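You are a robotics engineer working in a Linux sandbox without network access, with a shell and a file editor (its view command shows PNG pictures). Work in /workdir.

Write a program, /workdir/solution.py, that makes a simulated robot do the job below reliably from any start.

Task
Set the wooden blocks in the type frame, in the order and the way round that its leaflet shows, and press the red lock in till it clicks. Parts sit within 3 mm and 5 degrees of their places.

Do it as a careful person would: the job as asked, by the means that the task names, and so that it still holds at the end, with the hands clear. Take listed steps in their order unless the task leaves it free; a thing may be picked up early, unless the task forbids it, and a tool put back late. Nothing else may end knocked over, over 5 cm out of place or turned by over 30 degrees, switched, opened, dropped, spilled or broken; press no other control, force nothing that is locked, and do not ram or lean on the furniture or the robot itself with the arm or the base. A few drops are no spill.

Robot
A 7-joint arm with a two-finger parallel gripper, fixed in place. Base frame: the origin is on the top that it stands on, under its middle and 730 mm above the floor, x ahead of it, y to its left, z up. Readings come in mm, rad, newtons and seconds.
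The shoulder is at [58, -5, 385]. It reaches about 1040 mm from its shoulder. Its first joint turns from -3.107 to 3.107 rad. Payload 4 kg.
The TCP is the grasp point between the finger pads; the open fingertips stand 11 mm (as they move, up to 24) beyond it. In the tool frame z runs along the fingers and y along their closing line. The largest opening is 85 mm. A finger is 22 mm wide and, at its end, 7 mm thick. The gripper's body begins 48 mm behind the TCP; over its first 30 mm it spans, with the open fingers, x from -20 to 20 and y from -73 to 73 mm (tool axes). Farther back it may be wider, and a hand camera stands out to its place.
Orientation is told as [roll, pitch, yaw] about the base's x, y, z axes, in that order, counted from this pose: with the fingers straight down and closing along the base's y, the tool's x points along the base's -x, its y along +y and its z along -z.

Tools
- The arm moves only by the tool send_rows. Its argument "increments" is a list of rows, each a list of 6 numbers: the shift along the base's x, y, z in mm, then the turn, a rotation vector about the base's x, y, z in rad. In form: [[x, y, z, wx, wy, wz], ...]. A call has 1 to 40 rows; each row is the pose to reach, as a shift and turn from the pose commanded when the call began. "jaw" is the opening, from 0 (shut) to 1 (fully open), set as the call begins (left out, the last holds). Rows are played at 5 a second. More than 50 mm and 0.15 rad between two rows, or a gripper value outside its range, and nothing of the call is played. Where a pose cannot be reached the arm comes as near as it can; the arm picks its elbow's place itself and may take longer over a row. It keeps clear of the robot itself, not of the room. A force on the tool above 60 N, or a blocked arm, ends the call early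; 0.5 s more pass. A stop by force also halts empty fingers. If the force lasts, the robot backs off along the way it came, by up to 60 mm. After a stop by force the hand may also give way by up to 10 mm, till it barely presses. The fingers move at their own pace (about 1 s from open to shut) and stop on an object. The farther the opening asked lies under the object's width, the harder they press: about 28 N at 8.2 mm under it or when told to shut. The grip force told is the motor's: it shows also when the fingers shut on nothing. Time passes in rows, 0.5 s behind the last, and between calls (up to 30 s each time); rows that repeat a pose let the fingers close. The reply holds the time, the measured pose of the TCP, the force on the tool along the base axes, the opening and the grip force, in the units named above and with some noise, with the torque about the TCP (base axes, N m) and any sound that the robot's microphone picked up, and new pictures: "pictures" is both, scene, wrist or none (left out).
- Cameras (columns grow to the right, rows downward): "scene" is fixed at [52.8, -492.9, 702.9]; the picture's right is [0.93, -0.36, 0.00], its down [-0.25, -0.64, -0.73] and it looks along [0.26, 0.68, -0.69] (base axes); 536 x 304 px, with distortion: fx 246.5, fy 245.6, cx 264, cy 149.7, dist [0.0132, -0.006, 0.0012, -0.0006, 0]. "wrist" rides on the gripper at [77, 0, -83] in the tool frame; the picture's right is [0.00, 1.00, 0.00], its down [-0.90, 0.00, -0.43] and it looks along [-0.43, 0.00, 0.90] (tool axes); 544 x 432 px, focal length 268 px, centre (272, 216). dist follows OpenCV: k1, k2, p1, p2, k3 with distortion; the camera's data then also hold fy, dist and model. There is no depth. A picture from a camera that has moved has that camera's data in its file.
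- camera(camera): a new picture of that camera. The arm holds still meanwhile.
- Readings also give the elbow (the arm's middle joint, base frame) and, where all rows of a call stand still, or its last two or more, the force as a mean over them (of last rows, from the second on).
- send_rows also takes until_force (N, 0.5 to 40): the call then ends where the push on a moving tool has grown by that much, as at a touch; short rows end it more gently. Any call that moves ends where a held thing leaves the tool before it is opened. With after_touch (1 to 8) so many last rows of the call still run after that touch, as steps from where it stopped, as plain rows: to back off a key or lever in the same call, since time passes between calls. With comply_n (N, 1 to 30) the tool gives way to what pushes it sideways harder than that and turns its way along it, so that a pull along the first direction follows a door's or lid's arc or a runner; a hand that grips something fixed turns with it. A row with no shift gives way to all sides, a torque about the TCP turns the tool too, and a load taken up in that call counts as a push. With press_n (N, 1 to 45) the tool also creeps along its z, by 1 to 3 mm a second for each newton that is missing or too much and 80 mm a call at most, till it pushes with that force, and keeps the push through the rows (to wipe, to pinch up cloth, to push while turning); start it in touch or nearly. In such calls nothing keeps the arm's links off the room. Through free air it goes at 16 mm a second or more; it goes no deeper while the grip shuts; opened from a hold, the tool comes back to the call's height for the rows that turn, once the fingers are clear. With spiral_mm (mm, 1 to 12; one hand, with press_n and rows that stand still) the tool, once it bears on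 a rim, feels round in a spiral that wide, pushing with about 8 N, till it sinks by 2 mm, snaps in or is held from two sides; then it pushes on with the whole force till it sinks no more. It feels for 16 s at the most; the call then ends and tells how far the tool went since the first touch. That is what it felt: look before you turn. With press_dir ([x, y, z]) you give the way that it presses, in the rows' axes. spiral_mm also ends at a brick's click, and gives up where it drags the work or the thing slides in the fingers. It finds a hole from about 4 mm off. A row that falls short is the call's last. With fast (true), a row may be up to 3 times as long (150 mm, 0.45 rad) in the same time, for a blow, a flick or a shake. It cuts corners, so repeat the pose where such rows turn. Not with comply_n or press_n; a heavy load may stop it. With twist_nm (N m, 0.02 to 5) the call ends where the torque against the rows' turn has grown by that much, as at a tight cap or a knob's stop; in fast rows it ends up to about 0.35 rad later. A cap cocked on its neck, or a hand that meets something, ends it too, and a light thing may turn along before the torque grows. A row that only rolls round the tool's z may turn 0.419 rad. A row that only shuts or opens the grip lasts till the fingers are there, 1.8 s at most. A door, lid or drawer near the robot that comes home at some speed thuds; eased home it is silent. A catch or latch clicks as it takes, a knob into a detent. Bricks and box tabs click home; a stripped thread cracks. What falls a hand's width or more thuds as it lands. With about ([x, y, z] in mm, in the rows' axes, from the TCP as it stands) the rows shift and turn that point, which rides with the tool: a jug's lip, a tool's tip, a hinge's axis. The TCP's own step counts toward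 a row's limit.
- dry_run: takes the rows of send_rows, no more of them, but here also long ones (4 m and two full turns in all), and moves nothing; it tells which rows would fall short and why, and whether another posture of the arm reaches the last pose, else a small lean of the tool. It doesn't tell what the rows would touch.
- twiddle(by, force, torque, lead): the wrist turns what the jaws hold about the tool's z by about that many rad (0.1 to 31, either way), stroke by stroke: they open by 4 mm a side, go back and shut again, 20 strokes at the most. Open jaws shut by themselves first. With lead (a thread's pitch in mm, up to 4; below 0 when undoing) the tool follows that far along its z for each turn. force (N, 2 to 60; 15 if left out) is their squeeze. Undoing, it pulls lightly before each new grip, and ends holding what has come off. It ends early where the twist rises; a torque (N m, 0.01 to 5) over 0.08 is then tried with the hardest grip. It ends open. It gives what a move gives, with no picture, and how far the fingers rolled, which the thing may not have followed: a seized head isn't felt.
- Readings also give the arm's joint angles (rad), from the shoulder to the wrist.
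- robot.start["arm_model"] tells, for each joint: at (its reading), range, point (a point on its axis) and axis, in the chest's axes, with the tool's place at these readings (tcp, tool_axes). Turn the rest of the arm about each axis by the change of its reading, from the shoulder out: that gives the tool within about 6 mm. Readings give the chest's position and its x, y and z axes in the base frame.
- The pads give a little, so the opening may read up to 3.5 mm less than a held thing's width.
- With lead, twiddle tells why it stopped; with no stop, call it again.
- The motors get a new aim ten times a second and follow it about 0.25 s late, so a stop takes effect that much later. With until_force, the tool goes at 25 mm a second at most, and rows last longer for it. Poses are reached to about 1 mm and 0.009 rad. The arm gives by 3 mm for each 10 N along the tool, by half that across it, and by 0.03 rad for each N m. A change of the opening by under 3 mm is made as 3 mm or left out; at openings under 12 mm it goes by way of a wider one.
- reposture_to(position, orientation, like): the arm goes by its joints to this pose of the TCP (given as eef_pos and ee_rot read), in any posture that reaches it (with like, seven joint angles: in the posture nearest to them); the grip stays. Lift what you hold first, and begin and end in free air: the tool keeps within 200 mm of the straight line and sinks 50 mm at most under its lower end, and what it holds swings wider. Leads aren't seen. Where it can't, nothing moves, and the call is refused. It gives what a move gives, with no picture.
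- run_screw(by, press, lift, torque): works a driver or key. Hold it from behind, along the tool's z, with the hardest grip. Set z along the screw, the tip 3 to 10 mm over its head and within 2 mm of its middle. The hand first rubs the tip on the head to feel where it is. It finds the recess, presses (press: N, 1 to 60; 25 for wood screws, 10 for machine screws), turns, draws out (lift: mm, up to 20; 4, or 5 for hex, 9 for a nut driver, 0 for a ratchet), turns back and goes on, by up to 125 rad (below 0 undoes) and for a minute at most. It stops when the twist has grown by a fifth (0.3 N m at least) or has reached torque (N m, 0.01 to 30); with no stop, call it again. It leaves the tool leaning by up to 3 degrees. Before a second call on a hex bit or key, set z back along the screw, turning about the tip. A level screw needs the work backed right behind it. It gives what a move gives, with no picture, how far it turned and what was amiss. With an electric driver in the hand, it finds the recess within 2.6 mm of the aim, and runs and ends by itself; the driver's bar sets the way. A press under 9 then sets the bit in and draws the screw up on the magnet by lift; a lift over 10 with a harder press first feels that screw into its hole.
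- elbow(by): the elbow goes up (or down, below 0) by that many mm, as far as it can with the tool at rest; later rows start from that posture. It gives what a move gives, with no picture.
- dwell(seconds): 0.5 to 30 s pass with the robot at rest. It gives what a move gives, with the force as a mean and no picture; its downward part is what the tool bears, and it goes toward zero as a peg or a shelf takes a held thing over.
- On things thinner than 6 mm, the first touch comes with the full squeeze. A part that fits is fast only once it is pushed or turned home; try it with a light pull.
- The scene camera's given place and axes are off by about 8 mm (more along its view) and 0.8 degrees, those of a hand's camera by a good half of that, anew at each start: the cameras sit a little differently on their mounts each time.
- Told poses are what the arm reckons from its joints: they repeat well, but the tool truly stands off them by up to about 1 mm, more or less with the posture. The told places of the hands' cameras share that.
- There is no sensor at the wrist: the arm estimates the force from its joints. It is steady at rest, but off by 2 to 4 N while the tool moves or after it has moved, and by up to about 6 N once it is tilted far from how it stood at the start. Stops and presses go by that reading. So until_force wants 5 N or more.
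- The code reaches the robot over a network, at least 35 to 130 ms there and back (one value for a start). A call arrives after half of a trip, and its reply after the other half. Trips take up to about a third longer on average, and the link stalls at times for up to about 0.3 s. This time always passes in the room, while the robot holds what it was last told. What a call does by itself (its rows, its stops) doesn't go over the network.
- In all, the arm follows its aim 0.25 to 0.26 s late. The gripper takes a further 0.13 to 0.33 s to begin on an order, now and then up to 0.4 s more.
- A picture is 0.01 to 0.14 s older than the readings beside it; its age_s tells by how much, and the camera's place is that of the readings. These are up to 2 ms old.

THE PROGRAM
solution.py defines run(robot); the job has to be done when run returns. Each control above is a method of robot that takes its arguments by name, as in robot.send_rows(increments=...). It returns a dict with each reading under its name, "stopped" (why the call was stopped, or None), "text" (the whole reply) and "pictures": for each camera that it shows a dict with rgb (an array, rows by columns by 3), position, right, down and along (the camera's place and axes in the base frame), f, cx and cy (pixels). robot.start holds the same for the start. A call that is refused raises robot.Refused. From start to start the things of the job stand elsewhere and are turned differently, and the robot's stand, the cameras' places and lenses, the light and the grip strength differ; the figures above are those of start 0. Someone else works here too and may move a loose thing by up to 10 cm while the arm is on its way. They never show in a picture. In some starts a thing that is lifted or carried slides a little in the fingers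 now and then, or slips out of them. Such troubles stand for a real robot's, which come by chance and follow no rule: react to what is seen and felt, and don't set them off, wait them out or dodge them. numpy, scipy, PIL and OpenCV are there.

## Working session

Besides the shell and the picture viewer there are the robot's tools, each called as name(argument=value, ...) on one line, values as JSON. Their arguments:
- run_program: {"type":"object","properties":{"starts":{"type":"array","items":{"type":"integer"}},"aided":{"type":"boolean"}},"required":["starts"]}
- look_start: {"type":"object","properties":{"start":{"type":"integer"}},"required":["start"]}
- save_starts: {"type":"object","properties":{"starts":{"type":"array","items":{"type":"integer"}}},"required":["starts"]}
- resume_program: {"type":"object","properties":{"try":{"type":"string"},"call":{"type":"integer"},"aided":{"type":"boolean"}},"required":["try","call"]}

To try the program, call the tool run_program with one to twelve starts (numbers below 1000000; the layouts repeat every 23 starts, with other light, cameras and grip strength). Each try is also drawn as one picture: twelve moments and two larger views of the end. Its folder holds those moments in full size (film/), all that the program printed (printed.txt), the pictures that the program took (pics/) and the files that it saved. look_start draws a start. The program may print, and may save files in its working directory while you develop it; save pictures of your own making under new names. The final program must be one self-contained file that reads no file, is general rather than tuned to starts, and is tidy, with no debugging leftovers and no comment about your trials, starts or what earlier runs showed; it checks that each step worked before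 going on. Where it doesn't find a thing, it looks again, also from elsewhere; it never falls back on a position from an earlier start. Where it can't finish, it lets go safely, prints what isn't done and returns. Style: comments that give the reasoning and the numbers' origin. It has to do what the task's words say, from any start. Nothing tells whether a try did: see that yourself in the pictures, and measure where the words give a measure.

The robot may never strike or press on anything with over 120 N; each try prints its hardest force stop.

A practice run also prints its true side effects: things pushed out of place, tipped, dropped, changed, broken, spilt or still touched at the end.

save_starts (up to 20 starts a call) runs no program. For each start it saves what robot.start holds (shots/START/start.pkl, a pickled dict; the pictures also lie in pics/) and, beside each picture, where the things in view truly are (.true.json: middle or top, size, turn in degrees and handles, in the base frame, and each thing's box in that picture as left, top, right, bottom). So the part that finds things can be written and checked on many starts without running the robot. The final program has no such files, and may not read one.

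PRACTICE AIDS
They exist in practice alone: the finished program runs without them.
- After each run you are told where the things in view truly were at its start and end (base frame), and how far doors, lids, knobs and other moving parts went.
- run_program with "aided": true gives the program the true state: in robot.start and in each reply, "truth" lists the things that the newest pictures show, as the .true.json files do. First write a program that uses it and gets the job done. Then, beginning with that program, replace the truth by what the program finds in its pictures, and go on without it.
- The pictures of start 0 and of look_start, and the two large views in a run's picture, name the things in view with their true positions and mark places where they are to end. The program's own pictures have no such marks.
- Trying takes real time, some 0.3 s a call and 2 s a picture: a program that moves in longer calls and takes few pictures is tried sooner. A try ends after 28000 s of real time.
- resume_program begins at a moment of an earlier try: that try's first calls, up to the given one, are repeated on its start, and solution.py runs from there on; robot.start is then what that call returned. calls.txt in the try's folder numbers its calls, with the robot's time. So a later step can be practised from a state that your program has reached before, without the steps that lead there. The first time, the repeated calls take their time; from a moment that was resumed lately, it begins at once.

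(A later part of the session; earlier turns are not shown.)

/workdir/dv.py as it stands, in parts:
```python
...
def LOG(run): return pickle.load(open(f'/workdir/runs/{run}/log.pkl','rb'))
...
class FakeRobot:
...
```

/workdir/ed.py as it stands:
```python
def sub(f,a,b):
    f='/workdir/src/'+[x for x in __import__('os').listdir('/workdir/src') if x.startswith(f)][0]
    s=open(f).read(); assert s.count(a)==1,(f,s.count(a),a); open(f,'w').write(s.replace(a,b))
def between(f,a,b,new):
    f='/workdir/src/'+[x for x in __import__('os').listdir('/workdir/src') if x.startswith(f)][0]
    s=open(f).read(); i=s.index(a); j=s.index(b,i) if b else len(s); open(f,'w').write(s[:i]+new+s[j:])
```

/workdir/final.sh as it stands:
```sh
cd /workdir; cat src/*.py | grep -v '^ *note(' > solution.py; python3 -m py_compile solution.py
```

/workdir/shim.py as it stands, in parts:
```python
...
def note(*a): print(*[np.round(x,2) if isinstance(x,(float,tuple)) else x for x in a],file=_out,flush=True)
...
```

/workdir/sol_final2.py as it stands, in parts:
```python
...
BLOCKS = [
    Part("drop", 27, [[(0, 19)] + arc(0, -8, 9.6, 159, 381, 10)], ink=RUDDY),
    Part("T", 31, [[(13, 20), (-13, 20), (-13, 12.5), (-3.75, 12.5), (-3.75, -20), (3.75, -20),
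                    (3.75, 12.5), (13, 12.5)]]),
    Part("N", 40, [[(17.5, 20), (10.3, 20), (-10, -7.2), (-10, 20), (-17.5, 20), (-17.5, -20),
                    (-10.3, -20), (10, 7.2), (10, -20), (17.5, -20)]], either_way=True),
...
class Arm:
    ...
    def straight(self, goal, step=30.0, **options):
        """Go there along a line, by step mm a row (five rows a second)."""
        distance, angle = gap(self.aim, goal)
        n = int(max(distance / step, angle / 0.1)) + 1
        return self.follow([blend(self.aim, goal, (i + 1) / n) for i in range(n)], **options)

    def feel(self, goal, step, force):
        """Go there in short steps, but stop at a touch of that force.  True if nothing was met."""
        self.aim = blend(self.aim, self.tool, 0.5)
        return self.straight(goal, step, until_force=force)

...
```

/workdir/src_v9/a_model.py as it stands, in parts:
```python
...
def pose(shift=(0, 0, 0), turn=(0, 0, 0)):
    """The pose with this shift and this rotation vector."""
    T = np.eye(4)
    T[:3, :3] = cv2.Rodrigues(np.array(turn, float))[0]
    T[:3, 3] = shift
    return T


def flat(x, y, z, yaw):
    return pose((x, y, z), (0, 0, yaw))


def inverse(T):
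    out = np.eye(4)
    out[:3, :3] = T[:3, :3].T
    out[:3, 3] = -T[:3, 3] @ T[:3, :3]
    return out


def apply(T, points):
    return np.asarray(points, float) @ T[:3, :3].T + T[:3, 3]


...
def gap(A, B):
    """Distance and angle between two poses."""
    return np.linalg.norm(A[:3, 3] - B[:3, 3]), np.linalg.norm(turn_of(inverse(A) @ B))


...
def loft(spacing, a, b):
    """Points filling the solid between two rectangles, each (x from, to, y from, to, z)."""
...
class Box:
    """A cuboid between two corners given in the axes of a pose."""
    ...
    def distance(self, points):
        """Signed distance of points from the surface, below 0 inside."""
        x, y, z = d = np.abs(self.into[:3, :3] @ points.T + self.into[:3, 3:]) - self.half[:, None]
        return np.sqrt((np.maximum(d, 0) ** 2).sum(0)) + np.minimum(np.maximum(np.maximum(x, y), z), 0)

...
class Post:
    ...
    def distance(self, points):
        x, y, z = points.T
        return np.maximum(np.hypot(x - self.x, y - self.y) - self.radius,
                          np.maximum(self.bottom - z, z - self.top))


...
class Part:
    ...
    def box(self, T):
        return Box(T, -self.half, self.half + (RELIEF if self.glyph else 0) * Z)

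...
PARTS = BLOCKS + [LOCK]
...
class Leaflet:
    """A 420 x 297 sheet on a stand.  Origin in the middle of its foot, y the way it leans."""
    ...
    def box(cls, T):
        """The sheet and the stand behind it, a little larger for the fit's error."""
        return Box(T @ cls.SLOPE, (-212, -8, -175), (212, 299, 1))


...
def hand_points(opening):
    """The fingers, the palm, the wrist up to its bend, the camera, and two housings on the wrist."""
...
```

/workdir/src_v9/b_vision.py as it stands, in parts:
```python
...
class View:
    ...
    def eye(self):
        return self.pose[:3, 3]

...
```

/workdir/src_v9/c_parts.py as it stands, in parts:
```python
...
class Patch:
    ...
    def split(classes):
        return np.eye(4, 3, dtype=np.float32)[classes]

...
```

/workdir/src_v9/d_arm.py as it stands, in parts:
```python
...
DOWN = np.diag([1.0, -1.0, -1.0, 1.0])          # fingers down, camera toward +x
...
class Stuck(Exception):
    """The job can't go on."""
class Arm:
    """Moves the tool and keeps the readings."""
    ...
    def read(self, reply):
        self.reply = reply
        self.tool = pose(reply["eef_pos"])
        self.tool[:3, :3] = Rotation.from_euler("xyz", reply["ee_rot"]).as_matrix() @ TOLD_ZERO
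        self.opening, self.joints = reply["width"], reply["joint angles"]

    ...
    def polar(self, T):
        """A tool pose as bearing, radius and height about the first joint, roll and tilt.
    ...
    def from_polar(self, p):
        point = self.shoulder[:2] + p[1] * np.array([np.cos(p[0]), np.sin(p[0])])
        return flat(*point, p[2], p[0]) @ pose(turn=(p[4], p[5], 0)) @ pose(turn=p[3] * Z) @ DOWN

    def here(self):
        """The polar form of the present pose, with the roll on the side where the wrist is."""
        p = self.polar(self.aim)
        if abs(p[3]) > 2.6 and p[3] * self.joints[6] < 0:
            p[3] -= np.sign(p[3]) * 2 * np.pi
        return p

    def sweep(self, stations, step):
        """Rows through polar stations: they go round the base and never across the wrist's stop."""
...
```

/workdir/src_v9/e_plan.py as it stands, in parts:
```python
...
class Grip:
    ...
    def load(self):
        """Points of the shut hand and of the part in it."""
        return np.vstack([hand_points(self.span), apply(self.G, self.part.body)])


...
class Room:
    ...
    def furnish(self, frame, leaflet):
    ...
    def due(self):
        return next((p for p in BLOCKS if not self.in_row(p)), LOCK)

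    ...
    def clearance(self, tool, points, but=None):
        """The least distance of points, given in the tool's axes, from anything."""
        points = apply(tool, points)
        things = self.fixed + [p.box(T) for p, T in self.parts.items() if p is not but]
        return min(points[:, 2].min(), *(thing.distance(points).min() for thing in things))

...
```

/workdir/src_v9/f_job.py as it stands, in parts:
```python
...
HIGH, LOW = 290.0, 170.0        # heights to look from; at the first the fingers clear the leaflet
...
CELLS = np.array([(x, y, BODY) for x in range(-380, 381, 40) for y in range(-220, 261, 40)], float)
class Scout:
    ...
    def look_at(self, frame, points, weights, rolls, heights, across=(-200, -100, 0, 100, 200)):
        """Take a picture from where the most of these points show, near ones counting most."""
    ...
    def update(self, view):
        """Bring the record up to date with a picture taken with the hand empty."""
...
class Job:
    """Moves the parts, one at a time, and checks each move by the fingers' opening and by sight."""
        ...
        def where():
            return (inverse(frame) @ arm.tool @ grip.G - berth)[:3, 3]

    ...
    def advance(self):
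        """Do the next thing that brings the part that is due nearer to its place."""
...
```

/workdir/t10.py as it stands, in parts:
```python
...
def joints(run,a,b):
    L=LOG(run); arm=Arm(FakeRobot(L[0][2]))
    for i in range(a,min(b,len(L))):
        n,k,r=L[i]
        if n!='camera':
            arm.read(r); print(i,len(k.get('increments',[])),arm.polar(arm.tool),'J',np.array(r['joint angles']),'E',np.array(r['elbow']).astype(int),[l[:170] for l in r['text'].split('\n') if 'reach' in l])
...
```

```bash
cd /workdir; export OMP_NUM_THREADS=1; cat > t62.py <<'EOF'
"""planning only, on made-up layouts: python3 t62.py SEED0 N MODE"""
from dv import *
import dv
dv.note=lambda *a:None
L0=LOG('039_start225')
SEEN=[(-310,165,45)]*4+[(-360,215,0)]*3+[(340,315,180)]*2+[(-310,215,45),(-360,165,45),(-310,265,90),(-360,215,45),(-260,-85,45)]
def layout(seed,mode):
    rng=np.random.default_rng(seed)
    if mode=='seen': bx,by,yaw=SEEN[rng.integers(len(SEEN))]
    else:
        while True:
            bx,by,yaw=rng.choice(np.arange(-410,391,50)),rng.choice(np.arange(-135,366,50)),rng.choice(np.arange(-180,180,45))
            F=pose(turn=np.radians(yaw)*Z)@pose((-bx,-by,0))
            if 270<np.hypot(bx,by)<480 and abs(np.arctan2(F[1,3],F[0,3]))<1.15 and (abs(bx)>250 or by>200) and not(by>150 and abs(bx)<260): break
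    F=pose(turn=np.radians(yaw)*Z)@pose((-bx,-by,0))
    foot=np.array([0,0,5.])
    while True:
        Lf=F@flat(rng.uniform(-150,150),rng.uniform(140,270),0,np.radians(rng.uniform(-12,12)))
        b=Leaflet.box(Lf)
        if b.distance(foot[None])[0]>130 and b.distance(np.array([[-55,170,z] for z in (100,200,260.)])).min()>45 and b.distance(apply(np.eye(4),loft(30,(-92,124,-128,218,66),(-92,124,-128,218,104)))).min()>0: break
        if rng.random()<0.002: return None
    parts={}
    for p in PARTS:
        while True:
            q=np.array([rng.uniform(-311,340),rng.uniform(-207,194),10.5]); w=apply(F,q)
            if (abs(q[0])>205 or abs(q[1])>85) and np.hypot(*w[:2])>172 and b.distance(w[None])[0]>40 and all(np.linalg.norm(w-T[:3,3])>68 for T in parts.values()) and np.hypot(w[0]-58,w[1])<730: break
        parts[p]=flat(*w,rng.uniform(-np.pi,np.pi))
    return (bx,by,yaw),F,Lf,parts
def make(seed,mode):
    lay=layout(seed,mode)
    if lay is None: return None
    name,F,Lf,parts=lay
    job=Job(FakeRobot(L0[0][2])); arm,room=job.arm,job.room; room.furnish(F,Lf); job.parts.update(parts); job.name=name; job.ev=[]
    def follow(poses,**o):
        for T in poses:
            p=arm.polar(T); r=p[3]
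            if abs(r-arm.joints[6])>np.pi: r-=np.sign(r)*2*np.pi
            arm.joints=list(arm.joints[:6])+[r]
        arm.aim=arm.tool=poses[-1].copy()
        if 'jaw' in o: arm.opening=max(o['jaw']*85,job.held.span-1 if job.held else 0)
        arm.reply={'stopped':None,'text':'snap'}
        return True
    arm.follow=arm.journey=follow
    arm.joints=list(arm.joints[:6])+[arm.polar(arm.aim)[3]]
    s=arm.here(); follow(arm.sweep([s,np.r_[s[0],max(s[1],470),HIGH,s[3:]]],30))
    sc=job.scout; sc.look=lambda:None; sc.update=lambda v:None; sc.recognise=lambda v,p:None; sc.frame_in=lambda v,o=():room.frame
    job.check_grip=lambda v:True; sc.can_judge=lambda v,p:True
    def doubt(part):
        job.doubts[part]+=1; job.ev.append('doubt '+part.name)
        if job.doubts[part]>2: raise Stuck('cannot get at %s at %s'%(part.name,job.parts[part][:2,3]))
    job.doubt=doubt
    sd=job.set_down
    def set_down(): job.ev.append('down '+job.held.part.name); sd()
    job.set_down=set_down
    return job
def play(job):
    job.scout.look_at(job.room.frame,apply(job.room.frame,CELLS),1,[1.7],[HIGH],range(-100,101,50))
    for i in range(24):
        job.advance()
        if job.locked: return 'ok %d'%(i+1)
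    return 'FAIL endless at '+job.room.due().name
if __name__=='__main__':
    for seed in range(int(sys.argv[1]),int(sys.argv[1])+int(sys.argv[2])):
        job=make(seed,sys.argv[3]); t=time.time()
        if job is None: continue
        try: r=play(job)
        except Stuck as e: r='FAIL '+str(e)
        print(seed,tuple(map(int,job.name)),r,'%.0fs'%(time.time()-t),job.ev if r[0]=='F' or any('doubt' in e for e in job.ev) else len(job.ev),flush=True)
EOF
timeout 300 python3 t62.py 0 8 seen
```

```text
0 (-310, 265, 90) ok 9 5s 1
1 (-360, 215, 0) FAIL there is no free place to look from 235s []
2 (-310, 265, 90) ok 9 6s 1
4 (-360, 165, 45) ok 8 3s 0
5 (-310, 215, 45) ok 10 8s 2
```

```bash
cd /workdir; export OMP_NUM_THREADS=1; cat > t63.py <<'EOF'
from t62 import *
j=make(1,'seen'); arm,room=j.arm,j.room
print(arm.here(),arm.aim[:3,3],[round(t.distance(apply(arm.aim,hand_points(85))).min()) for t in room.fixed])
import os
for run in sorted(os.path.basename(p) for p in glob.glob('/workdir/runs/03[89]_*')):
    a=Arm(FakeRobot(LOG(run)[0][2])); S=pickle.load(open(f'/workdir/runs/{run}/states.pkl','rb')); F=S[max(S)]['frame']
    print(int(run[-3:])%23,a.here()[:4],apply(inverse(F),a.aim[:3,3]).round())
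EOF
timeout 300 python3 t63.py
```

```text
[  1.11 513.81 290.     2.03   0.     0.  ] [287.1 461.1 290. ] [302, 348, 378, 328, 317, 642, 700, 671, 644, 641, 219, 3, 722, 639, 454, 537, 388]
0 [  1.14 431.73 350.9    2.  ] [136. 274. 351.]
1 [ -0.19 484.55 296.8   -2.95] [   4. -279.  297.]
2 [ -0.82 499.5  288.2   -2.32] [  42. -150.  288.]
3 [  0.18 443.46 350.7    2.96] [-157.  234.  351.]
4 [ -0.44 489.03 308.4   -2.7 ] [-102. -287.  308.]
5 [ -0.12 483.89 327.8   -3.02] [ -20. -259.  328.]
6 [  0.52 379.7  333.1    2.62] [-120. -123.  333.]
7 [ -0.3  486.37 282.1   -2.84] [ -90. -258.  282.]
8 [  1.65 489.89 281.8    1.49] [ 321. -174.  282.]
9 [  0.27 490.24 253.8    2.88] [-193.  186.  254.]
10 [  0.83 507.39 330.1    2.31] [239. 198. 330.]
11 [  0.76 420.41 280.1    2.39] [103. 160. 280.]
12 [  0.87 436.73 332.7    2.28] [118. 207. 333.]
13 [  0.7  506.61 324.6    2.44] [188.  80. 325.]
14 [ -1.25 477.47 254.5   -1.9 ] [-147. -238.  254.]
15 [ -0.04 482.84 330.7   -3.1 ] [   9. -234.  331.]
16 [ -1.23 405.16 348.5   -1.91] [-166. -167.  348.]
17 [ -0.6  460.37 292.7   -2.54] [ 80. -45. 293.]
18 [  1.11 513.81 299.7    2.03] [219. 288. 300.]
19 [  0.77 495.22 327.7    2.37] [ 278. -133.  328.]
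20 [ -0.65 526.77 334.1   -2.49] [ 119. -104.  334.]
21 [ -0.44 465.06 310.5   -2.7 ] [121.  17. 310.]
22 [ -1.02 509.75 308.3   -2.12] [ -33. -219.  308.]
```

```bash
cd /workdir; export OMP_NUM_THREADS=1; python3 - <<'EOF'
s=open('t62.py').read()
s=s.replace("""    arm.joints=list(arm.joints[:6])+[arm.polar(arm.aim)[3]]
""","""    rng=np.random.default_rng(seed+10**6)
    while True:
        b=arm.polar(F@DOWN)[0]+rng.uniform(-.8,.8); arm.aim=arm.tool=arm.from_polar([b,rng.uniform(470,520),HIGH,(np.pi-b+np.pi)%(2*np.pi)-np.pi,0,0])
        if room.clearance(arm.aim,hand_points(85))>10: break
    arm.joints=list(arm.joints[:6])+[arm.polar(arm.aim)[3]]
""")
s=s.replace("""        try: r=play(job)
""","""        import signal
        def alarm(*a): raise Stuck('slow at '+job.room.due().name)
        signal.signal(signal.SIGALRM,alarm); signal.alarm(100)
        try: r=play(job)
""").replace("        print(seed,tuple","        signal.alarm(0); print(seed,tuple")
open('t62.py','w').write(s)
EOF
timeout 570 python3 t62.py 0 150 seen > tmp/seen.txt; wc -l tmp/seen.txt; grep -c ' ok ' tmp/seen.txt; grep 'FAIL\|doubt' tmp/seen.txt | cut -c1-220
```

```text
48 tmp/seen.txt
42
12 (340, 315, 180) FAIL cannot get at drop at [ 67.5  177.89] 27s ['doubt drop', 'doubt drop', 'doubt drop']
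16 (340, 315, 180) FAIL cannot get at leaf at [ 86.16 159.87] 29s ['doubt leaf', 'doubt leaf', 'doubt leaf']
25 (340, 315, 180) FAIL cannot get at drop at [  5.95 206.44] 30s ['doubt drop', 'doubt drop', 'doubt drop']
39 (-260, -85, 45) FAIL cannot get at R at [-69.77 218.06] 50s ['doubt R', 'doubt R', 'doubt R']
40 (340, 315, 180) FAIL cannot get at lock at [ 12.11 200.94] 50s ['doubt lock', 'doubt lock', 'doubt lock']
43 (340, 315, 180) FAIL cannot get at I at [ 31.41 185.88] 32s ['doubt I', 'doubt I', 'doubt I']
```

```bash
cd /workdir; export OMP_NUM_THREADS=1; sed -i 's/and np.hypot(w\[0\]-58,w\[1\])<730: break/and np.hypot(w[0]-58,w[1])<730 and OVERHANG.distance(w[None]*(1,1,0)+80*Z)[0]>8: break/' t62.py; (timeout 1500 python3 t62.py 0 200 seen > tmp/seen.txt; timeout 1500 python3 t62.py 1000 200 any > tmp/any.txt); for f in seen any; do wc -l tmp/$f.txt; grep -c ' ok ' tmp/$f.txt; done
```

```text
Still running in the background as job /tmp/bash_jobs.1000/b24c2173984d (pid 11338).
```

```bash
cd /workdir; sleep 500; for f in seen any; do wc -l tmp/$f.txt; grep -c ' ok ' tmp/$f.txt; grep 'FAIL\|doubt' tmp/$f.txt | cut -c1-130; done
```

```text
146 tmp/seen.txt
143
39 (-260, -85, 45) FAIL slow at P 100s []
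55 (-260, -85, 45) ok 10 32s ['doubt R', 'down R']
66 (-260, -85, 45) FAIL slow at I 100s ['down drop']
72 (-260, -85, 45) FAIL slow at I 100s []
122 (-360, 215, 45) ok 11 24s ['down P', 'doubt R', 'down R']
50 tmp/any.txt
42
1006 (-360, 15, 45) ok 11 23s ['down I', 'doubt T', 'down T']
1009 (340, 315, -180) ok 10 12s ['doubt R', 'down R']
1014 (290, -35, -135) FAIL cannot get at N at [ 103.56 -144.04] 17s ['doubt N', 'doubt N', 'doubt N']
1016 (290, -35, 135) FAIL the hand can't get at the place of the lock 13s ['down P', 'down leaf']
1017 (290, -85, -180) FAIL the hand can't get at the place of the lock 4s []
1019 (-260, -85, 45) FAIL slow at lock 100s ['down drop']
1022 (290, -135, -90) FAIL the hand can't get at the place of the T 8s ['down drop']
1027 (340, 15, 135) FAIL cannot get at R at [ -31.88 -184.65] 39s ['down drop', 'down T', 'doubt R', 'doubt R', 'doubt R']
1033 (290, 115, 135) FAIL the hand can't get at the place of the lock 19s ['down T', 'down R']
1035 (-360, -35, -45) FAIL slow at drop 100s []
```

```bash
cd /workdir; kill -- -$(cat /tmp/bash_jobs.1000/b24c2173984d/pid) 2>/dev/null; export OMP_NUM_THREADS=1; wc -l tmp/any.txt; grep 'FAIL' tmp/any.txt | tail -n +9 | cut -c1-130; cat > t64.py <<'EOF'
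from t62 import *
import signal,traceback
for seed,mode in ((39,'seen'),(66,'seen'),(72,'seen'),(1019,'any'),(1035,'any')):
    job=make(seed,mode); room=job.room; arm=job.arm
    route=room.route
    def r(goal,points):
        t=time.time(); s=arm.here(); out=route(goal,points)
        if time.time()-t>3 or out is None: print('   route',s,'->',arm.polar(goal),goal[:3,3],'held' if job.held else '', 'None' if out is None else len(out),'%.0fs'%(time.time()-t),'clr %.1f'%room.clearance(goal,points),flush=True)
        if out is None: raise Stuck('no route')
        return out
    room.route=r
    try: res=play(job)
    except Stuck as e: res='FAIL '+str(e)
    print(seed,job.name,res,room.due().name,job.parts.get(room.due(),np.eye(4))[:2,3],'leaflet',room.leaflet[:2,3],flush=True)
EOF
timeout 570 python3 t64.py
```

```text
53 tmp/any.txt
   route [  1.29 265.    74.87  -0.5    0.     0.  ] -> [  2.54 230.14  68.63   0.12  -0.09   0.74] [-130.1   129.92   68.63]  None 30s clr 3.5
39 (-260, -85, 45) FAIL no route P [-120.4   124.88] leaflet [ 20.6  363.78]
   route [  1.29 265.    74.87  -0.5    0.     0.  ] -> [  2.68 277.18  74.87   0.27   0.     0.  ] [-187.83  124.34   74.87]  None 33s clr 34.4
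66 (-260, -85, 45) FAIL no route I [-185.37  123.86] leaflet [ 58.95 390.55]
   route [  1.29 265.    74.87  -0.5    0.     0.  ] -> [  2.48 233.45  69.53   1.02  -0.38   0.24] [-124.85  142.78   69.53]  None 32s clr 5.6
72 (-260, -85, 45) FAIL no route I [-112.78  147.33] leaflet [-101.18  259.57]
   route [  1.19 323.52 130.     1.     0.     0.  ] -> [  2.63 247.07  76.03  -0.08   0.01   0.12] [-155.05  121.83   76.03]  None 42s clr 6.4
1019 (np.int64(-260), np.int64(-85), np.int64(45)) FAIL no route lock [-151.6  119.5] leaflet [-33.54 303.13]
1035 (np.int64(-360), np.int64(-35), np.int64(-45)) ok 10 lock [ 362.04 -312.54] leaflet [358.37  43.82]
```

```bash
cd /workdir; export OMP_NUM_THREADS=1; cat > t65.py <<'EOF'
from dv import *
import os,json
ST=[(-360,215,0),(-310,165,45),(-360,165,45),(-310,215,45),(-360,215,45),(-310,265,90),(340,315,180),(-260,-85,45)]
PL=Box(np.eye(4),(-89,-125,69),(121,215,101))
print('   ',' '.join('%16s'%(s,) for s in ST)); tot=0
for run in sorted(os.path.basename(p) for p in glob.glob('/workdir/runs/03[89]_*')):
    S=pickle.load(open(f'/workdir/runs/{run}/states.pkl','rb')); F=S[max(S)]['frame']; B=inverse(F); first={}
    for k in sorted(S):
        for n,T in S[k]['parts'].items(): first.setdefault(n,T)
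    Q=np.array([apply(B,T[:3,3]) for T in first.values()]); row=[]
    for bx,by,yaw in ST:
        G=pose(turn=np.radians(yaw)*Z)@pose((-bx,-by,0)); W=apply(G,Q); W[:,2]=85
        d=np.abs(apply(PL.into,W)[:,:2])-PL.half[:2]; d=np.where(d.max(1)>0,np.linalg.norm(np.maximum(d,0),axis=1),d.max(1))
        me=gap(G,F)[0]<10 and gap(G,F)[1]<.1
        row.append('%s%4.0f %4.0f %4.0f%s'%('*' if me else ' ',np.hypot(W[:,0],W[:,1]).min(),d.min(),np.hypot(W[:,0]-58,W[:,1]).max(),'*' if me else ' '))
    print('%2d '%(int(run[-3:])%23),' '.join(row))
EOF
timeout 200 python3 t65.py
```

```text
      (-360, 215, 0)  (-310, 165, 45)  (-360, 165, 45)  (-310, 215, 45)  (-360, 215, 45)  (-310, 265, 90)  (340, 315, 180)  (-260, -85, 45)
 0    247   76  715  * 177   53  643*   210   89  689    219   89  666    247  124  710    265  123  718    368  163  715    102  -51  550 
 1    244   73  606  * 174   51  528*   208   87  572    216   87  555    244  122  597    261  119  608    270   42  706     43  -89  456 
 2  * 312  177  649*   251   85  585    301  121  632    265  121  602    312  156  649    286   40  653    254   32  661    112  -26  522 
 3    244   91  592    178   30  533    201   65  581    199   65  547    244  101  594    225   11  597  * 332  104  702*    83  -46  483 
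 4    284  113  634    214   91  573    247  126  621  * 257  126  588*   284  161  635    301  153  639    227   -6  587    108  -89  524 
 5    239   85  729    172   40  660  * 218   76  706*   198   76  681    239  111  726    232   46  733    249   54  512    207  -14  558 
 6    199   26  673    128    7  594    168   43  637    167   43  622    199   78  663  * 210   67  674*   304   94  631     43 -104  481 
 7    178   14  686    108  -14  608    143   21  651    152   21  636  * 178   56  677*   199   68  688    103  -88  595     88  -66  628 
 8    230   95  728    168   18  653    218   53  697    184   53  678    230   88  721    211    9  730  * 292   61  717*    82  -56  528 
 9    326  195  657    270   98  585    278  118  631    287  138  608    326  161  652    307   61  660  * 362  182  714*    40  -78  482 
10    243  112  641    184   22  579    234   57  629  * 196   57  591*   243   93  634    218   -2  643    201  -16  544    210   42  582 
11    326  190  708    266   97  643    315  133  690    279  133  661  * 326  168  707*   300   53  712    244   29  684    109  -14  592 
12    382  208  642    312  186  572    348  226  618    350  218  593  * 382  256  638*   390  175  645    245    5  658    120  -22  502 
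13    255  112  623    196   32  571  * 208   67  620*   246   75  580    255  103  629    296  159  629    282   45  667     62  -81  539 
14  * 193   54  548*   129  -10  508    177   25  558    149   25  510    193   60  560    181   11  555    214  -20  668     49  -60  523 
15    341  199  655    279  118  604  * 313  153  653*   295  153  613    341  189  662    318   72  660    271   24  657     52  -71  573 
16  * 279  111  660*   209   82  590    239  117  636    254  117  612    279  153  656    300   90  663    245   13  735     73  -80  493 
17  * 304  175  638*   250   76  581    255   92  630    300  126  594    304  136  642    350  177  643    247   34  716     51  -53  533 
18    426  269  672  * 365  171  612*   388  211  661    378  206  627    426  242  674    394  152  676    221    4  652    131    9  574 
19    185   34  664    116  -11  603    163   25  652    146   25  618    185   60  665    184   30  668    252   11  565  * 206   13  542*
20  * 221   48  635*   150   29  572    190   64  620    188   64  589    221  100  635    230   80  639    285   58  584    161  -27  507 
21  * 268  105  609*   200   69  564    227  105  613    245  105  569    268  140  619    288   53  616    236   16  707     48  -88  554 
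22  * 310  169  693*   249   82  625    262  112  672    266  130  645    310  150  691    291   50  697    123  -94  708     20  -74  627 
```

```bash
cd /workdir; cat > tmp/tidy3.py <<'EOF'
import sys; sys.path.insert(0,'/workdir')
from ed import sub
sub('f','''            note('LOST', self.held.part.name)
''','''            note('LOST', self.held.part.name)
            print(f"The {self.held.part.name} is not in the fingers; seeking it again.")
''')
sub('f','''        if not arm.feel(tool, 3, 8):
            arm.straight(top)
''','''        if not arm.feel(tool, 3, 8):
            print(f"The fingers were stopped short of the {part.name}; measuring it again.")
            arm.straight(top)
''')
sub('d','''                self.bumps += bool(self.reply["stopped"]) and "left the tool" not in self.reply["text"]
                if self.bumps > 3:
''','''                if self.reply["stopped"] and "left the tool" not in self.reply["text"]:
                    print("The arm met something on its way; planning the way again.")
                    self.bumps += 1
                if self.bumps > 3:
''')
sub('a','''The leaflet reads "set mirror-wise, from the left": drop, T, N, I, R, P, leaf, all
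upright when the frame's brass pin is on the right, and last the lock, onto the pin.
''','''The leaflet reads "set mirror-wise, from the left": drop, T, N, I, R, P, leaf, all
upright when the frame's brass pin is on the right, and last the lock, onto the pin.
That order is written down in BLOCKS; where each thing lies is taken from the pictures.
''')
EOF
python3 tmp/tidy3.py; sh final.sh; python3 lint.py; diff solution.py sol_final2.py; cp solution.py sol_final3.py; cp -r src src_v10
```

```text
unused local snap {'row'}
unused local edges {'eye'}
undefined set()
lines 1958 longest 104 []
5d4
< That order is written down in BLOCKS; where each thing lies is taken from the pictures.
926,928c925
<                 if self.reply["stopped"] and "left the tool" not in self.reply["text"]:
<                     print("The arm met something on its way; planning the way again.")
<                     self.bumps += 1
---
>                 self.bumps += bool(self.reply["stopped"]) and "left the tool" not in self.reply["text"]
1735d1731
<             print(f"The {self.held.part.name} is not in the fingers; seeking it again.")
1779d1774
<             print(f"The fingers were stopped short of the {part.name}; measuring it again.")
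```

run_program(starts=[2001,2002,2003,2004,2005,2006,2007,2008,2009,2010,2011,2012])

```text
start 2001: the program ran to its end; ended at 489 s after 269 calls; force stops 0; side effects: none; picture: runs/042_start2001/film.png
truly, at the start (base frame, mm): drop block middle [492.0, 72.0, 12.0], turned 168.0 degrees; letter t block middle [320.0, 199.0, 12.0], turned -72.0 degrees; letter n block middle [662.0, 216.0, 12.0], turned -72.0 degrees; letter i block middle [174.0, -27.0, 12.0], turned 149.0 degrees; letter r block middle [612.0, 288.0, 12.0], turned -18.0 degrees; letter p block middle [302.0, -189.0, 12.0], turned -27.0 degrees; leaf block middle [342.0, -25.0, 12.0], turned -105.0 degrees; red lock middle [396.0, 66.0, 10.0], turned -51.0 degrees; type leaflet middle [230.0, 339.0, 133.0], turned 56.0 degrees
truly, at the end (base frame, mm): drop block middle [254.0, 21.0, 20.0], turned 45.0 degrees; letter t block middle [275.0, 41.0, 20.0], turned 45.0 degrees; letter n block middle [300.0, 66.0, 20.0], turned 45.0 degrees; letter i block middle [321.0, 88.0, 20.0], turned 45.0 degrees; letter r block middle [341.0, 107.0, 20.0], turned 45.0 degrees; letter p block middle [366.0, 133.0, 20.0], turned 45.0 degrees; leaf block middle [394.0, 160.0, 20.0], turned 45.0 degrees; red lock middle [419.0, 185.0, 18.0], turned 45.0 degrees; type leaflet middle [230.0, 339.0, 133.0], turned 56.0 degrees; scrap tray middle [650.0, 417.0, 13.0], turned 45.0 degrees
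The I is not in the fingers; seeking it again.
The leaf is not in the fingers; seeking it again.
The leaf is not in the fingers; seeking it again.

start 2002: the program ran to its end; ended at 319 s after 175 calls; force stops 0; side effects: none; picture: runs/042_start2002/film.png
truly, at the start (base frame, mm): drop block middle [390.0, 298.0, 12.0], turned -31.0 degrees; letter t block middle [460.0, 83.0, 12.0], turned -42.0 degrees; letter n block middle [462.0, -28.0, 12.0], turned -131.0 degrees; letter i block middle [173.0, -25.0, 12.0], turned 20.0 degrees; letter r block middle [354.0, -3.0, 12.0], turned -61.0 degrees; letter p block middle [236.0, -176.0, 12.0], turned -96.0 degrees; leaf block middle [567.0, 137.0, 12.0], turned -3.0 degrees; red lock middle [285.0, -60.0, 10.0], turned 49.0 degrees; type leaflet middle [163.0, 408.0, 133.0], turned 41.0 degrees; scrap tray middle [650.0, 417.0, 13.0], turned 45.0 degrees
truly, at the end (base frame, mm): drop block middle [254.0, 21.0, 20.0], turned 45.0 degrees; letter t block middle [275.0, 41.0, 20.0], turned 45.0 degrees; letter n block middle [300.0, 67.0, 20.0], turned -135.0 degrees; letter i block middle [321.0, 88.0, 20.0], turned 45.0 degrees; letter r block middle [341.0, 107.0, 20.0], turned 45.0 degrees; letter p block middle [366.0, 132.0, 20.0], turned 45.0 degrees; leaf block middle [394.0, 160.0, 20.0], turned 45.0 degrees; red lock middle [419.0, 185.0, 18.0], turned -135.0 degrees; type leaflet middle [163.0, 408.0, 133.0], turned 41.0 degrees; scrap tray middle [650.0, 417.0, 13.0], turned 45.0 degrees
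truly, parts that move: kit box inner wall turns from 90 (shut) to 0 (open) degrees: 0 at the start, 0 to 0 on the way, 0 at the end; kit box wall top turns from 90 (shut) to 0 (open) degrees: -0 at the start, -0 to -0 on the way, -0 at the end

start 2003: the program ran to its end; ended at 356 s after 190 calls; force stops 0; side effects: none; picture: runs/042_start2003/film.png
truly, at the start (base frame, mm): drop block middle [644.0, -277.0, 12.0], turned -115.0 degrees; letter t block middle [478.0, -304.0, 12.0], turned -136.0 degrees; letter n block middle [241.0, -295.0, 12.0], turned -161.0 degrees; letter i block middle [396.0, -290.0, 12.0], turned 86.0 degrees; letter r block middle [631.0, -166.0, 12.0], turned -147.0 degrees; letter p block middle [297.0, -95.0, 12.0], turned 126.0 degrees; leaf block middle [184.0, -376.0, 12.0], turned 139.0 degrees; red lock middle [546.0, -103.0, 10.0], turned 27.0 degrees; type leaflet middle [432.0, 70.0, 133.0], turned -4.0 degrees; scrap tray middle [805.0, -215.0, 13.0], turned 0.0 degrees
truly, at the end (base frame, mm): drop block middle [244.0, -215.0, 20.0], turned 0.0 degrees; letter t block middle [273.0, -215.0, 20.0], turned 0.0 degrees; letter n block middle [309.0, -215.0, 20.0], turned 0.0 degrees; letter i block middle [338.0, -215.0, 20.0], turned 180.0 degrees; letter r block middle [366.0, -215.0, 20.0], turned 0.0 degrees; letter p block middle [403.0, -215.0, 20.0], turned 0.0 degrees; leaf block middle [442.0, -215.0, 20.0], turned 0.0 degrees; red lock middle [477.0, -215.0, 18.0], turned 0.0 degrees; type leaflet middle [432.0, 70.0, 133.0], turned -4.0 degrees; scrap tray middle [805.0, -215.0, 13.0], turned 0.0 degrees

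start 2004: the program ran to its end; ended at 279 s after 156 calls; force stops 0; side effects: none; picture: runs/042_start2004/film.png
truly, at the start (base frame, mm): drop block middle [358.0, 434.0, 12.0], turned -107.0 degrees; letter t block middle [93.0, 319.0, 12.0], turned 85.0 degrees; letter n block middle [183.0, 452.0, 12.0], turned 132.0 degrees; letter i block middle [585.0, 315.0, 12.0], turned -43.0 degrees; letter r block middle [468.0, 182.0, 12.0], turned -139.0 degrees; letter p block middle [571.0, 477.0, 12.0], turned -126.0 degrees; leaf block middle [475.0, 484.0, 12.0], turned 122.0 degrees; red lock middle [282.0, 404.0, 10.0], turned 67.0 degrees; type leaflet middle [454.0, 16.0, 133.0], turned -175.0 degrees
truly, at the end (base frame, mm): drop block middle [456.0, 315.0, 20.0], turned -180.0 degrees; letter t block middle [427.0, 315.0, 20.0], turned -180.0 degrees; letter n block middle [391.0, 315.0, 20.0], turned 0.0 degrees; letter i block middle [361.0, 315.0, 20.0], turned 0.0 degrees; letter r block middle [333.0, 315.0, 20.0], turned -180.0 degrees; letter p block middle [297.0, 315.0, 20.0], turned -180.0 degrees; leaf block middle [258.0, 315.0, 20.0], turned -180.0 degrees; red lock middle [223.0, 315.0, 18.0], turned 0.0 degrees; scrap tray middle [-105.0, 315.0, 13.0], turned 180.0 degrees; type leaflet middle [454.0, 16.0, 133.0], turned -175.0 degrees
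truly, parts that move: kit box inner wall turns from 90 (shut) to 0 (open) degrees: 0 at the start, 0 to 0 on the way, 0 at the end; kit box wall top turns from 90 (shut) to 0 (open) degrees: -0 at the start, -0 to -0 on the way, -0 at the end; kit box front wall turns from 90 (shut) to 0 (open) degrees: -0 at the start, -0 to -0 on the way, -0 at the end

start 2005: the program ran to its end; ended at 341 s after 189 calls; force stops 0; side effects: none; picture: runs/042_start2005/film.png
truly, at the start (base frame, mm): drop block middle [599.0, 73.0, 12.0], turned 82.0 degrees; letter t block middle [556.0, 180.0, 12.0], turned 65.0 degrees; letter n block middle [356.0, 156.0, 12.0], turned -51.0 degrees; letter i block middle [247.0, -68.0, 12.0], turned -114.0 degrees; letter r block middle [473.0, 319.0, 12.0], turned 94.0 degrees; letter p block middle [477.0, 67.0, 12.0], turned -84.0 degrees; leaf block middle [461.0, -85.0, 12.0], turned 142.0 degrees; red lock middle [592.0, 243.0, 10.0], turned -140.0 degrees
truly, at the end (base frame, mm): drop block middle [290.0, -15.0, 20.0], turned 45.0 degrees; letter t block middle [310.0, 6.0, 20.0], turned 45.0 degrees; letter n block middle [335.0, 31.0, 20.0], turned 45.0 degrees; letter i block middle [356.0, 52.0, 20.0], turned -135.0 degrees; letter r block middle [376.0, 72.0, 20.0], turned 45.0 degrees; letter p block middle [401.0, 97.0, 20.0], turned 45.0 degrees; leaf block middle [429.0, 125.0, 20.0], turned 45.0 degrees; red lock middle [454.0, 150.0, 18.0], turned -135.0 degrees; type leaflet middle [252.0, 314.0, 133.0], turned 48.0 degrees; scrap tray middle [686.0, 382.0, 13.0], turned 45.0 degrees
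truly, parts that move: kit box inner wall turns from 90 (shut) to 0 (open) degrees: 0 at the start, 0 to 0 on the way, 0 at the end
The R is not in the fingers; seeking it again.

start 2006: the program ran to its end; ended at 376 s after 197 calls; force stops 0; side effects: none; picture: runs/042_start2006/film.png
truly, at the start (base frame, mm): drop block middle [703.0, 283.0, 12.0], turned -144.0 degrees; letter t block middle [390.0, 351.0, 12.0], turned -73.0 degrees; letter n block middle [426.0, 98.0, 12.0], turned -47.0 degrees; letter i block middle [197.0, 95.0, 12.0], turned -102.0 degrees; letter r block middle [582.0, 105.0, 12.0], turned -136.0 degrees; letter p block middle [505.0, 90.0, 12.0], turned 47.0 degrees; leaf block middle [247.0, 184.0, 12.0], turned -111.0 degrees; red lock middle [619.0, 347.0, 10.0], turned -138.0 degrees; type leaflet middle [204.0, 465.0, 133.0], turned 40.0 degrees; scrap tray middle [686.0, 453.0, 13.0], turned 45.0 degrees
truly, at the end (base frame, mm): drop block middle [290.0, 56.0, 20.0], turned 45.0 degrees; letter t block middle [310.0, 77.0, 20.0], turned 45.0 degrees; letter n block middle [335.0, 102.0, 20.0], turned 45.0 degrees; letter i block middle [357.0, 123.0, 20.0], turned -135.0 degrees; letter r block middle [376.0, 143.0, 20.0], turned 45.0 degrees; letter p block middle [401.0, 168.0, 20.0], turned 45.0 degrees; leaf block middle [429.0, 196.0, 20.0], turned 45.0 degrees; red lock middle [454.0, 221.0, 18.0], turned -135.0 degrees; type leaflet middle [204.0, 465.0, 133.0], turned 40.0 degrees; scrap tray middle [686.0, 453.0, 13.0], turned 45.0 degrees

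start 2007: the program ran to its end; ended at 355 s after 199 calls; force stops 0; side effects: none; picture: runs/042_start2007/film.png
truly, at the start (base frame, mm): drop block middle [192.0, 439.0, 12.0], turned 78.0 degrees; letter t block middle [375.0, 413.0, 12.0], turned -157.0 degrees; letter n block middle [367.0, 570.0, 12.0], turned -162.0 degrees; letter i block middle [331.0, 91.0, 12.0], turned -66.0 degrees; letter r block middle [113.0, 393.0, 12.0], turned -158.0 degrees; letter p block middle [188.0, 94.0, 12.0], turned 74.0 degrees; leaf block middle [420.0, 269.0, 12.0], turned 155.0 degrees; red lock middle [456.0, 543.0, 10.0], turned 144.0 degrees; blue ink middle [385.0, -115.0, 14.0], turned 110.0 degrees
truly, at the end (base frame, mm): drop block middle [265.0, 194.0, 20.0], turned 90.0 degrees; letter t block middle [265.0, 223.0, 20.0], turned 90.0 degrees; letter n block middle [265.0, 259.0, 20.0], turned -90.0 degrees; letter i block middle [265.0, 288.0, 20.0], turned 90.0 degrees; letter r block middle [265.0, 316.0, 20.0], turned 90.0 degrees; letter p block middle [265.0, 352.0, 20.0], turned 90.0 degrees; leaf block middle [265.0, 391.0, 20.0], turned 90.0 degrees; red lock middle [265.0, 427.0, 18.0], turned -90.0 degrees; scrap tray middle [265.0, 755.0, 13.0], turned 90.0 degrees; type leaflet middle [-66.0, 641.0, 134.0], turned 83.0 degrees

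start 2008: the program ran to its end; ended at 470 s after 232 calls; force stops 0; side effects: none; picture: runs/042_start2008/film.png
truly, at the start (base frame, mm): drop block middle [581.0, 2.0, 12.0], turned -48.0 degrees; letter n block middle [720.0, 144.0, 12.0], turned 150.0 degrees; letter i block middle [261.0, -56.0, 12.0], turned -60.0 degrees; letter r block middle [570.0, 78.0, 12.0], turned -50.0 degrees; letter p block middle [179.0, -17.0, 12.0], turned -141.0 degrees; leaf block middle [431.0, -51.0, 12.0], turned -176.0 degrees; red lock middle [580.0, 299.0, 10.0], turned 120.0 degrees; type leaflet middle [309.0, 233.0, 133.0], turned 46.0 degrees
truly, at the end (base frame, mm): drop block middle [325.0, 21.0, 20.0], turned 45.0 degrees; letter t block middle [346.0, 41.0, 20.0], turned 45.0 degrees; letter n block middle [370.0, 66.0, 20.0], turned -135.0 degrees; letter i block middle [392.0, 87.0, 20.0], turned 45.0 degrees; letter r block middle [411.0, 108.0, 20.0], turned 45.0 degrees; letter p block middle [437.0, 133.0, 20.0], turned 45.0 degrees; leaf block middle [464.0, 161.0, 20.0], turned 45.0 degrees; red lock middle [489.0, 185.0, 18.0], turned -135.0 degrees; type leaflet middle [309.0, 233.0, 133.0], turned 46.0 degrees; scrap tray middle [721.0, 417.0, 13.0], turned 45.0 degrees
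truly, parts that move: kit box inner wall turns from 90 (shut) to 0 (open) degrees: 0 at the start, 0 to 0 on the way, 0 at the end; kit box wall top turns from 90 (shut) to 0 (open) degrees: -0 at the start, -0 to -0 on the way, -0 at the end; kit box right front ear turns from 90 (shut) to 0 (open) degrees: -0 at the start, -0 to -0 on the way, -0 at the end; kit box front wall turns from 90 (shut) to 0 (open) degrees: -0 at the start, -0 to -0 on the way, -0 at the end; kit box left front ear turns from 90 (shut) to 0 (open) degrees: -0 at the start, -0 to -0 on the way, -0 at the end

start 2009: the program ran to its end; ended at 294 s after 159 calls; force stops 0; side effects: none; picture: runs/042_start2009/film.png
truly, at the start (base frame, mm): drop block middle [285.0, 439.0, 12.0], turned -92.0 degrees; letter t block middle [34.0, 499.0, 12.0], turned -88.0 degrees; letter n block middle [200.0, 477.0, 12.0], turned -55.0 degrees; letter i block middle [291.0, 193.0, 12.0], turned -54.0 degrees; letter r block middle [484.0, 181.0, 12.0], turned 16.0 degrees; letter p block middle [589.0, 481.0, 12.0], turned -115.0 degrees; leaf block middle [386.0, 422.0, 12.0], turned 18.0 degrees; red lock middle [95.0, 276.0, 10.0], turned 81.0 degrees; scrap tray middle [-105.0, 315.0, 13.0], turned 180.0 degrees; long clamp bar middle [-290.0, 455.0, 5.0], turned -178.0 degrees
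truly, at the end (base frame, mm): drop block middle [456.0, 315.0, 20.0], turned -180.0 degrees; letter t block middle [427.0, 315.0, 20.0], turned -180.0 degrees; letter n block middle [391.0, 315.0, 20.0], turned -180.0 degrees; letter i block middle [361.0, 315.0, 20.0], turned 0.0 degrees; letter r block middle [333.0, 315.0, 20.0], turned 180.0 degrees; letter p block middle [298.0, 315.0, 20.0], turned 180.0 degrees; leaf block middle [258.0, 315.0, 20.0], turned 179.0 degrees; red lock middle [223.0, 315.0, 18.0], turned 0.0 degrees; scrap tray middle [-105.0, 315.0, 13.0], turned 180.0 degrees; type leaflet middle [466.0, 35.0, 133.0], turned 180.0 degrees

start 2010: the program ran to its end; ended at 309 s after 176 calls; force stops 0; side effects: none; picture: runs/042_start2010/film.png
truly, at the start (base frame, mm): drop block middle [218.0, 402.0, 12.0], turned 94.0 degrees; letter t block middle [79.0, 436.0, 12.0], turned 164.0 degrees; letter n block middle [416.0, 405.0, 12.0], turned 171.0 degrees; letter i block middle [306.0, 435.0, 12.0], turned 118.0 degrees; letter r block middle [303.0, 198.0, 12.0], turned 100.0 degrees; letter p block middle [380.0, 197.0, 12.0], turned 22.0 degrees; leaf block middle [634.0, 419.0, 12.0], turned -72.0 degrees; red lock middle [197.0, 461.0, 10.0], turned -84.0 degrees; scrap tray middle [-105.0, 315.0, 13.0], turned 180.0 degrees
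truly, at the end (base frame, mm): drop block middle [456.0, 315.0, 20.0], turned -180.0 degrees; letter t block middle [427.0, 315.0, 20.0], turned -180.0 degrees; letter n block middle [391.0, 315.0, 20.0], turned -180.0 degrees; letter i block middle [362.0, 315.0, 20.0], turned -180.0 degrees; letter r block middle [334.0, 315.0, 20.0], turned -180.0 degrees; letter p block middle [298.0, 315.0, 20.0], turned -180.0 degrees; leaf block middle [259.0, 315.0, 20.0], turned -180.0 degrees; red lock middle [223.0, 315.0, 18.0], turned 180.0 degrees; scrap tray middle [-105.0, 315.0, 13.0], turned 180.0 degrees; type leaflet middle [450.0, 31.0, 133.0], turned 174.0 degrees
truly, parts that move: kit box inner wall turns from 90 (shut) to 0 (open) degrees: 0 at the start, 0 to 0 on the way, 0 at the end; kit box wall top turns from 90 (shut) to 0 (open) degrees: -0 at the start, -0 to -0 on the way, -0 at the end; kit box left front ear turns from 90 (shut) to 0 (open) degrees: -0 at the start, -0 to -0 on the way, -0 at the end; kit box front wall turns from 90 (shut) to 0 (open) degrees: -0 at the start, -0 to -0 on the way, -0 at the end
The I is not in the fingers; seeking it again.

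start 2011: the program ran to its end; ended at 357 s after 200 calls; force stops 0; side effects: none; picture: runs/042_start2011/film.png
truly, at the start (base frame, mm): drop block middle [634.0, 129.0, 12.0], turned -165.0 degrees; letter t block middle [512.0, 91.0, 12.0], turned -89.0 degrees; letter n block middle [556.0, 14.0, 12.0], turned 10.0 degrees; letter i block middle [179.0, 81.0, 12.0], turned -79.0 degrees; letter r block middle [509.0, 367.0, 12.0], turned -65.0 degrees; letter p block middle [414.0, -50.0, 12.0], turned 21.0 degrees; leaf block middle [446.0, 13.0, 12.0], turned -135.0 degrees; red lock middle [303.0, 169.0, 10.0], turned -174.0 degrees; type leaflet middle [224.0, 316.0, 133.0], turned 54.0 degrees; scrap tray middle [686.0, 382.0, 13.0], turned 45.0 degrees
truly, at the end (base frame, mm): drop block middle [290.0, -15.0, 20.0], turned 45.0 degrees; letter t block middle [310.0, 6.0, 20.0], turned 45.0 degrees; letter n block middle [335.0, 31.0, 20.0], turned 45.0 degrees; letter i block middle [356.0, 52.0, 20.0], turned -135.0 degrees; letter r block middle [377.0, 72.0, 20.0], turned 45.0 degrees; letter p block middle [401.0, 98.0, 20.0], turned 45.0 degrees; leaf block middle [429.0, 125.0, 20.0], turned 45.0 degrees; red lock middle [454.0, 150.0, 18.0], turned -135.0 degrees; type leaflet middle [224.0, 316.0, 133.0], turned 54.0 degrees; scrap tray middle [686.0, 382.0, 13.0], turned 45.0 degrees
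The lock is not in the fingers; seeking it again.

start 2012: the program ran to its end; ended at 358 s after 191 calls; force stops 0; side effects: none; picture: runs/042_start2012/film.png
truly, at the start (base frame, mm): drop block middle [595.0, 392.0, 12.0], turned 25.0 degrees; letter t block middle [707.0, 275.0, 12.0], turned 66.0 degrees; letter n block middle [561.0, 12.0, 12.0], turned -89.0 degrees; letter i block middle [289.0, 151.0, 12.0], turned 33.0 degrees; letter r block middle [602.0, 232.0, 12.0], turned 116.0 degrees; letter p block middle [391.0, -157.0, 12.0], turned 120.0 degrees; leaf block middle [452.0, -43.0, 12.0], turned -36.0 degrees; red lock middle [591.0, 87.0, 10.0], turned 175.0 degrees; type leaflet middle [274.0, 396.0, 133.0], turned 39.0 degrees
truly, at the end (base frame, mm): drop block middle [325.0, 21.0, 20.0], turned 45.0 degrees; letter t block middle [345.0, 41.0, 20.0], turned 45.0 degrees; letter n block middle [371.0, 66.0, 20.0], turned 45.0 degrees; letter i block middle [391.0, 87.0, 20.0], turned 45.0 degrees; letter r block middle [411.0, 107.0, 20.0], turned 45.0 degrees; letter p block middle [436.0, 133.0, 20.0], turned 45.0 degrees; leaf block middle [465.0, 160.0, 20.0], turned 45.0 degrees; red lock middle [489.0, 185.0, 18.0], turned -135.0 degrees; type leaflet middle [274.0, 396.0, 133.0], turned 39.0 degrees; scrap tray middle [721.0, 417.0, 13.0], turned 45.0 degrees
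The I is not in the fingers; seeking it again.
```

```bash
cd /workdir; grep . runs/042_*/printed.txt
```

```text
runs/042_start2001/printed.txt:The I is not in the fingers; seeking it again.
runs/042_start2001/printed.txt:The leaf is not in the fingers; seeking it again.
runs/042_start2001/printed.txt:The leaf is not in the fingers; seeking it again.
runs/042_start2005/printed.txt:The R is not in the fingers; seeking it again.
runs/042_start2010/printed.txt:The I is not in the fingers; seeking it again.
runs/042_start2011/printed.txt:The lock is not in the fingers; seeking it again.
runs/042_start2012/printed.txt:The I is not in the fingers; seeking it again.
```

View /workdir/runs/040_start1023/film.png

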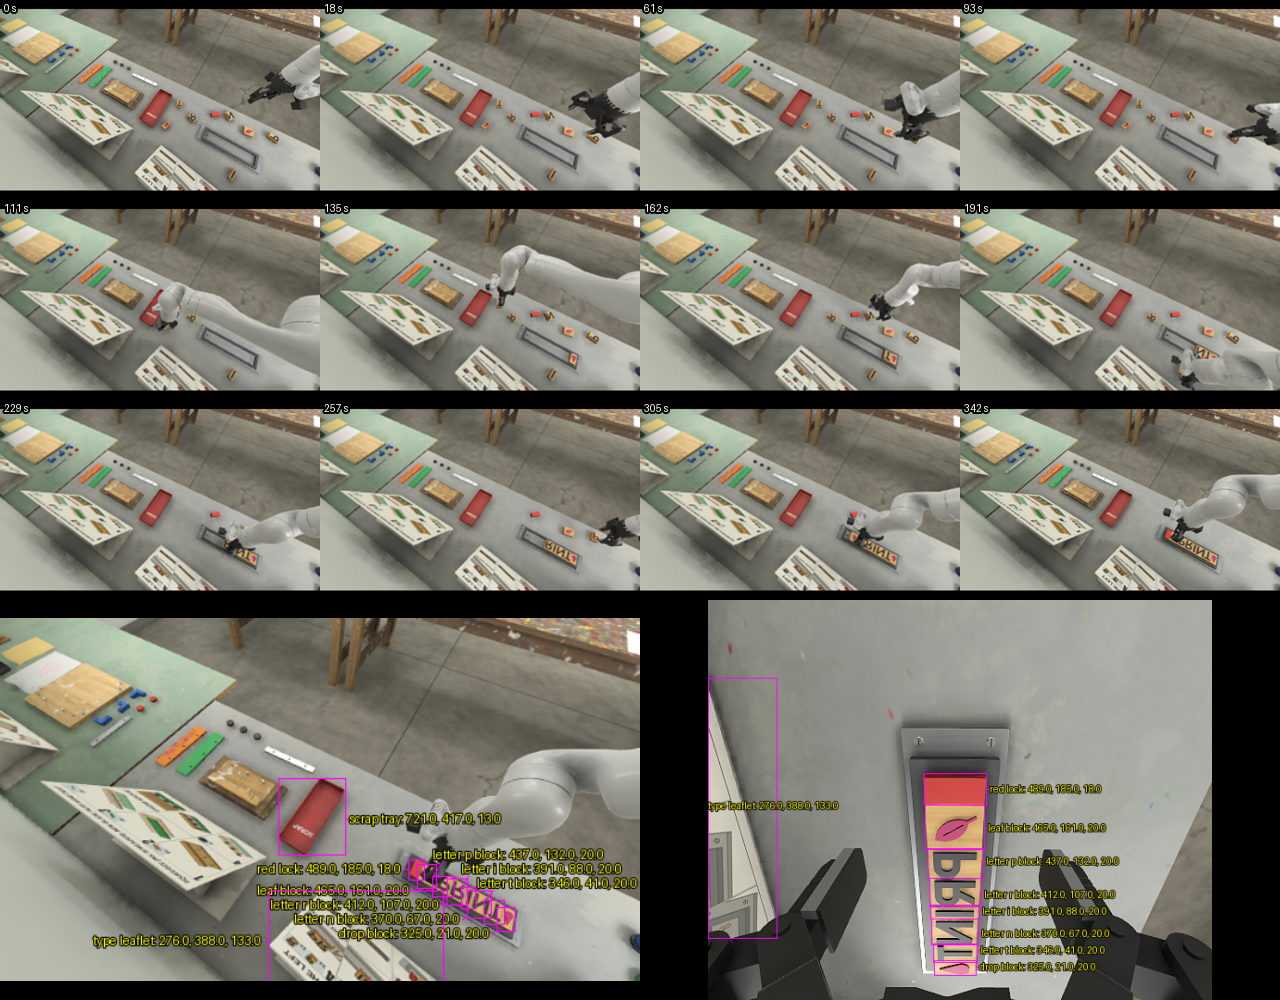

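```bash
cd /workdir; python3 - <<'EOF'
import json,glob
for f in sorted(glob.glob('shots/*/pics/*.true.json')):
    s=int(f.split('/')[1])
    if s%23==11:
        d=json.load(open(f)); d=d if isinstance(d,list) else d.get('things',d)
        print(f,[(t['centre'],t['yaw']) for t in d if 'leaflet' in t['name']])
EOF
grep -v 'send_rows\|camera' runs/040_start1023/calls.txt | tr '\n' ';'; ls runs/040_start1023/pics | head -4; ls runs/040_start1023/pics | wc -l; ls runs/040_start1023/film; cat runs/040_start1023/pics/$(ls runs/040_start1023/pics | grep json | sed -n 3p) | tr -d ' \n' | cut -c1-400
```

```text
shots/11/pics/000_scene.true.json []
shots/11/pics/000_wrist.true.json []
2 7.2 s elbow;26 97.8 s elbow;71 170.6 s elbow;105 220.4 s elbow;127 257.2 s elbow;000_scene.json
000_scene.png
000_wrist.json
000_wrist.png
82
00_0s.png
01_18s.png
02_61s.png
03_93s.png
04_111s.png
05_135s.png
06_162s.png
07_191s.png
08_229s.png
09_257s.png
10_305s.png
11_342s.png
{"position":[302.5,261.4,373.7],"right":[0.7376,0.6753,-0.001],"down":[0.6093,-0.665,0.432],"along":[0.291,-0.3192,-0.9019],"f":267.8,"cx":272.0,"cy":216.0,"age_s":0.048}
```

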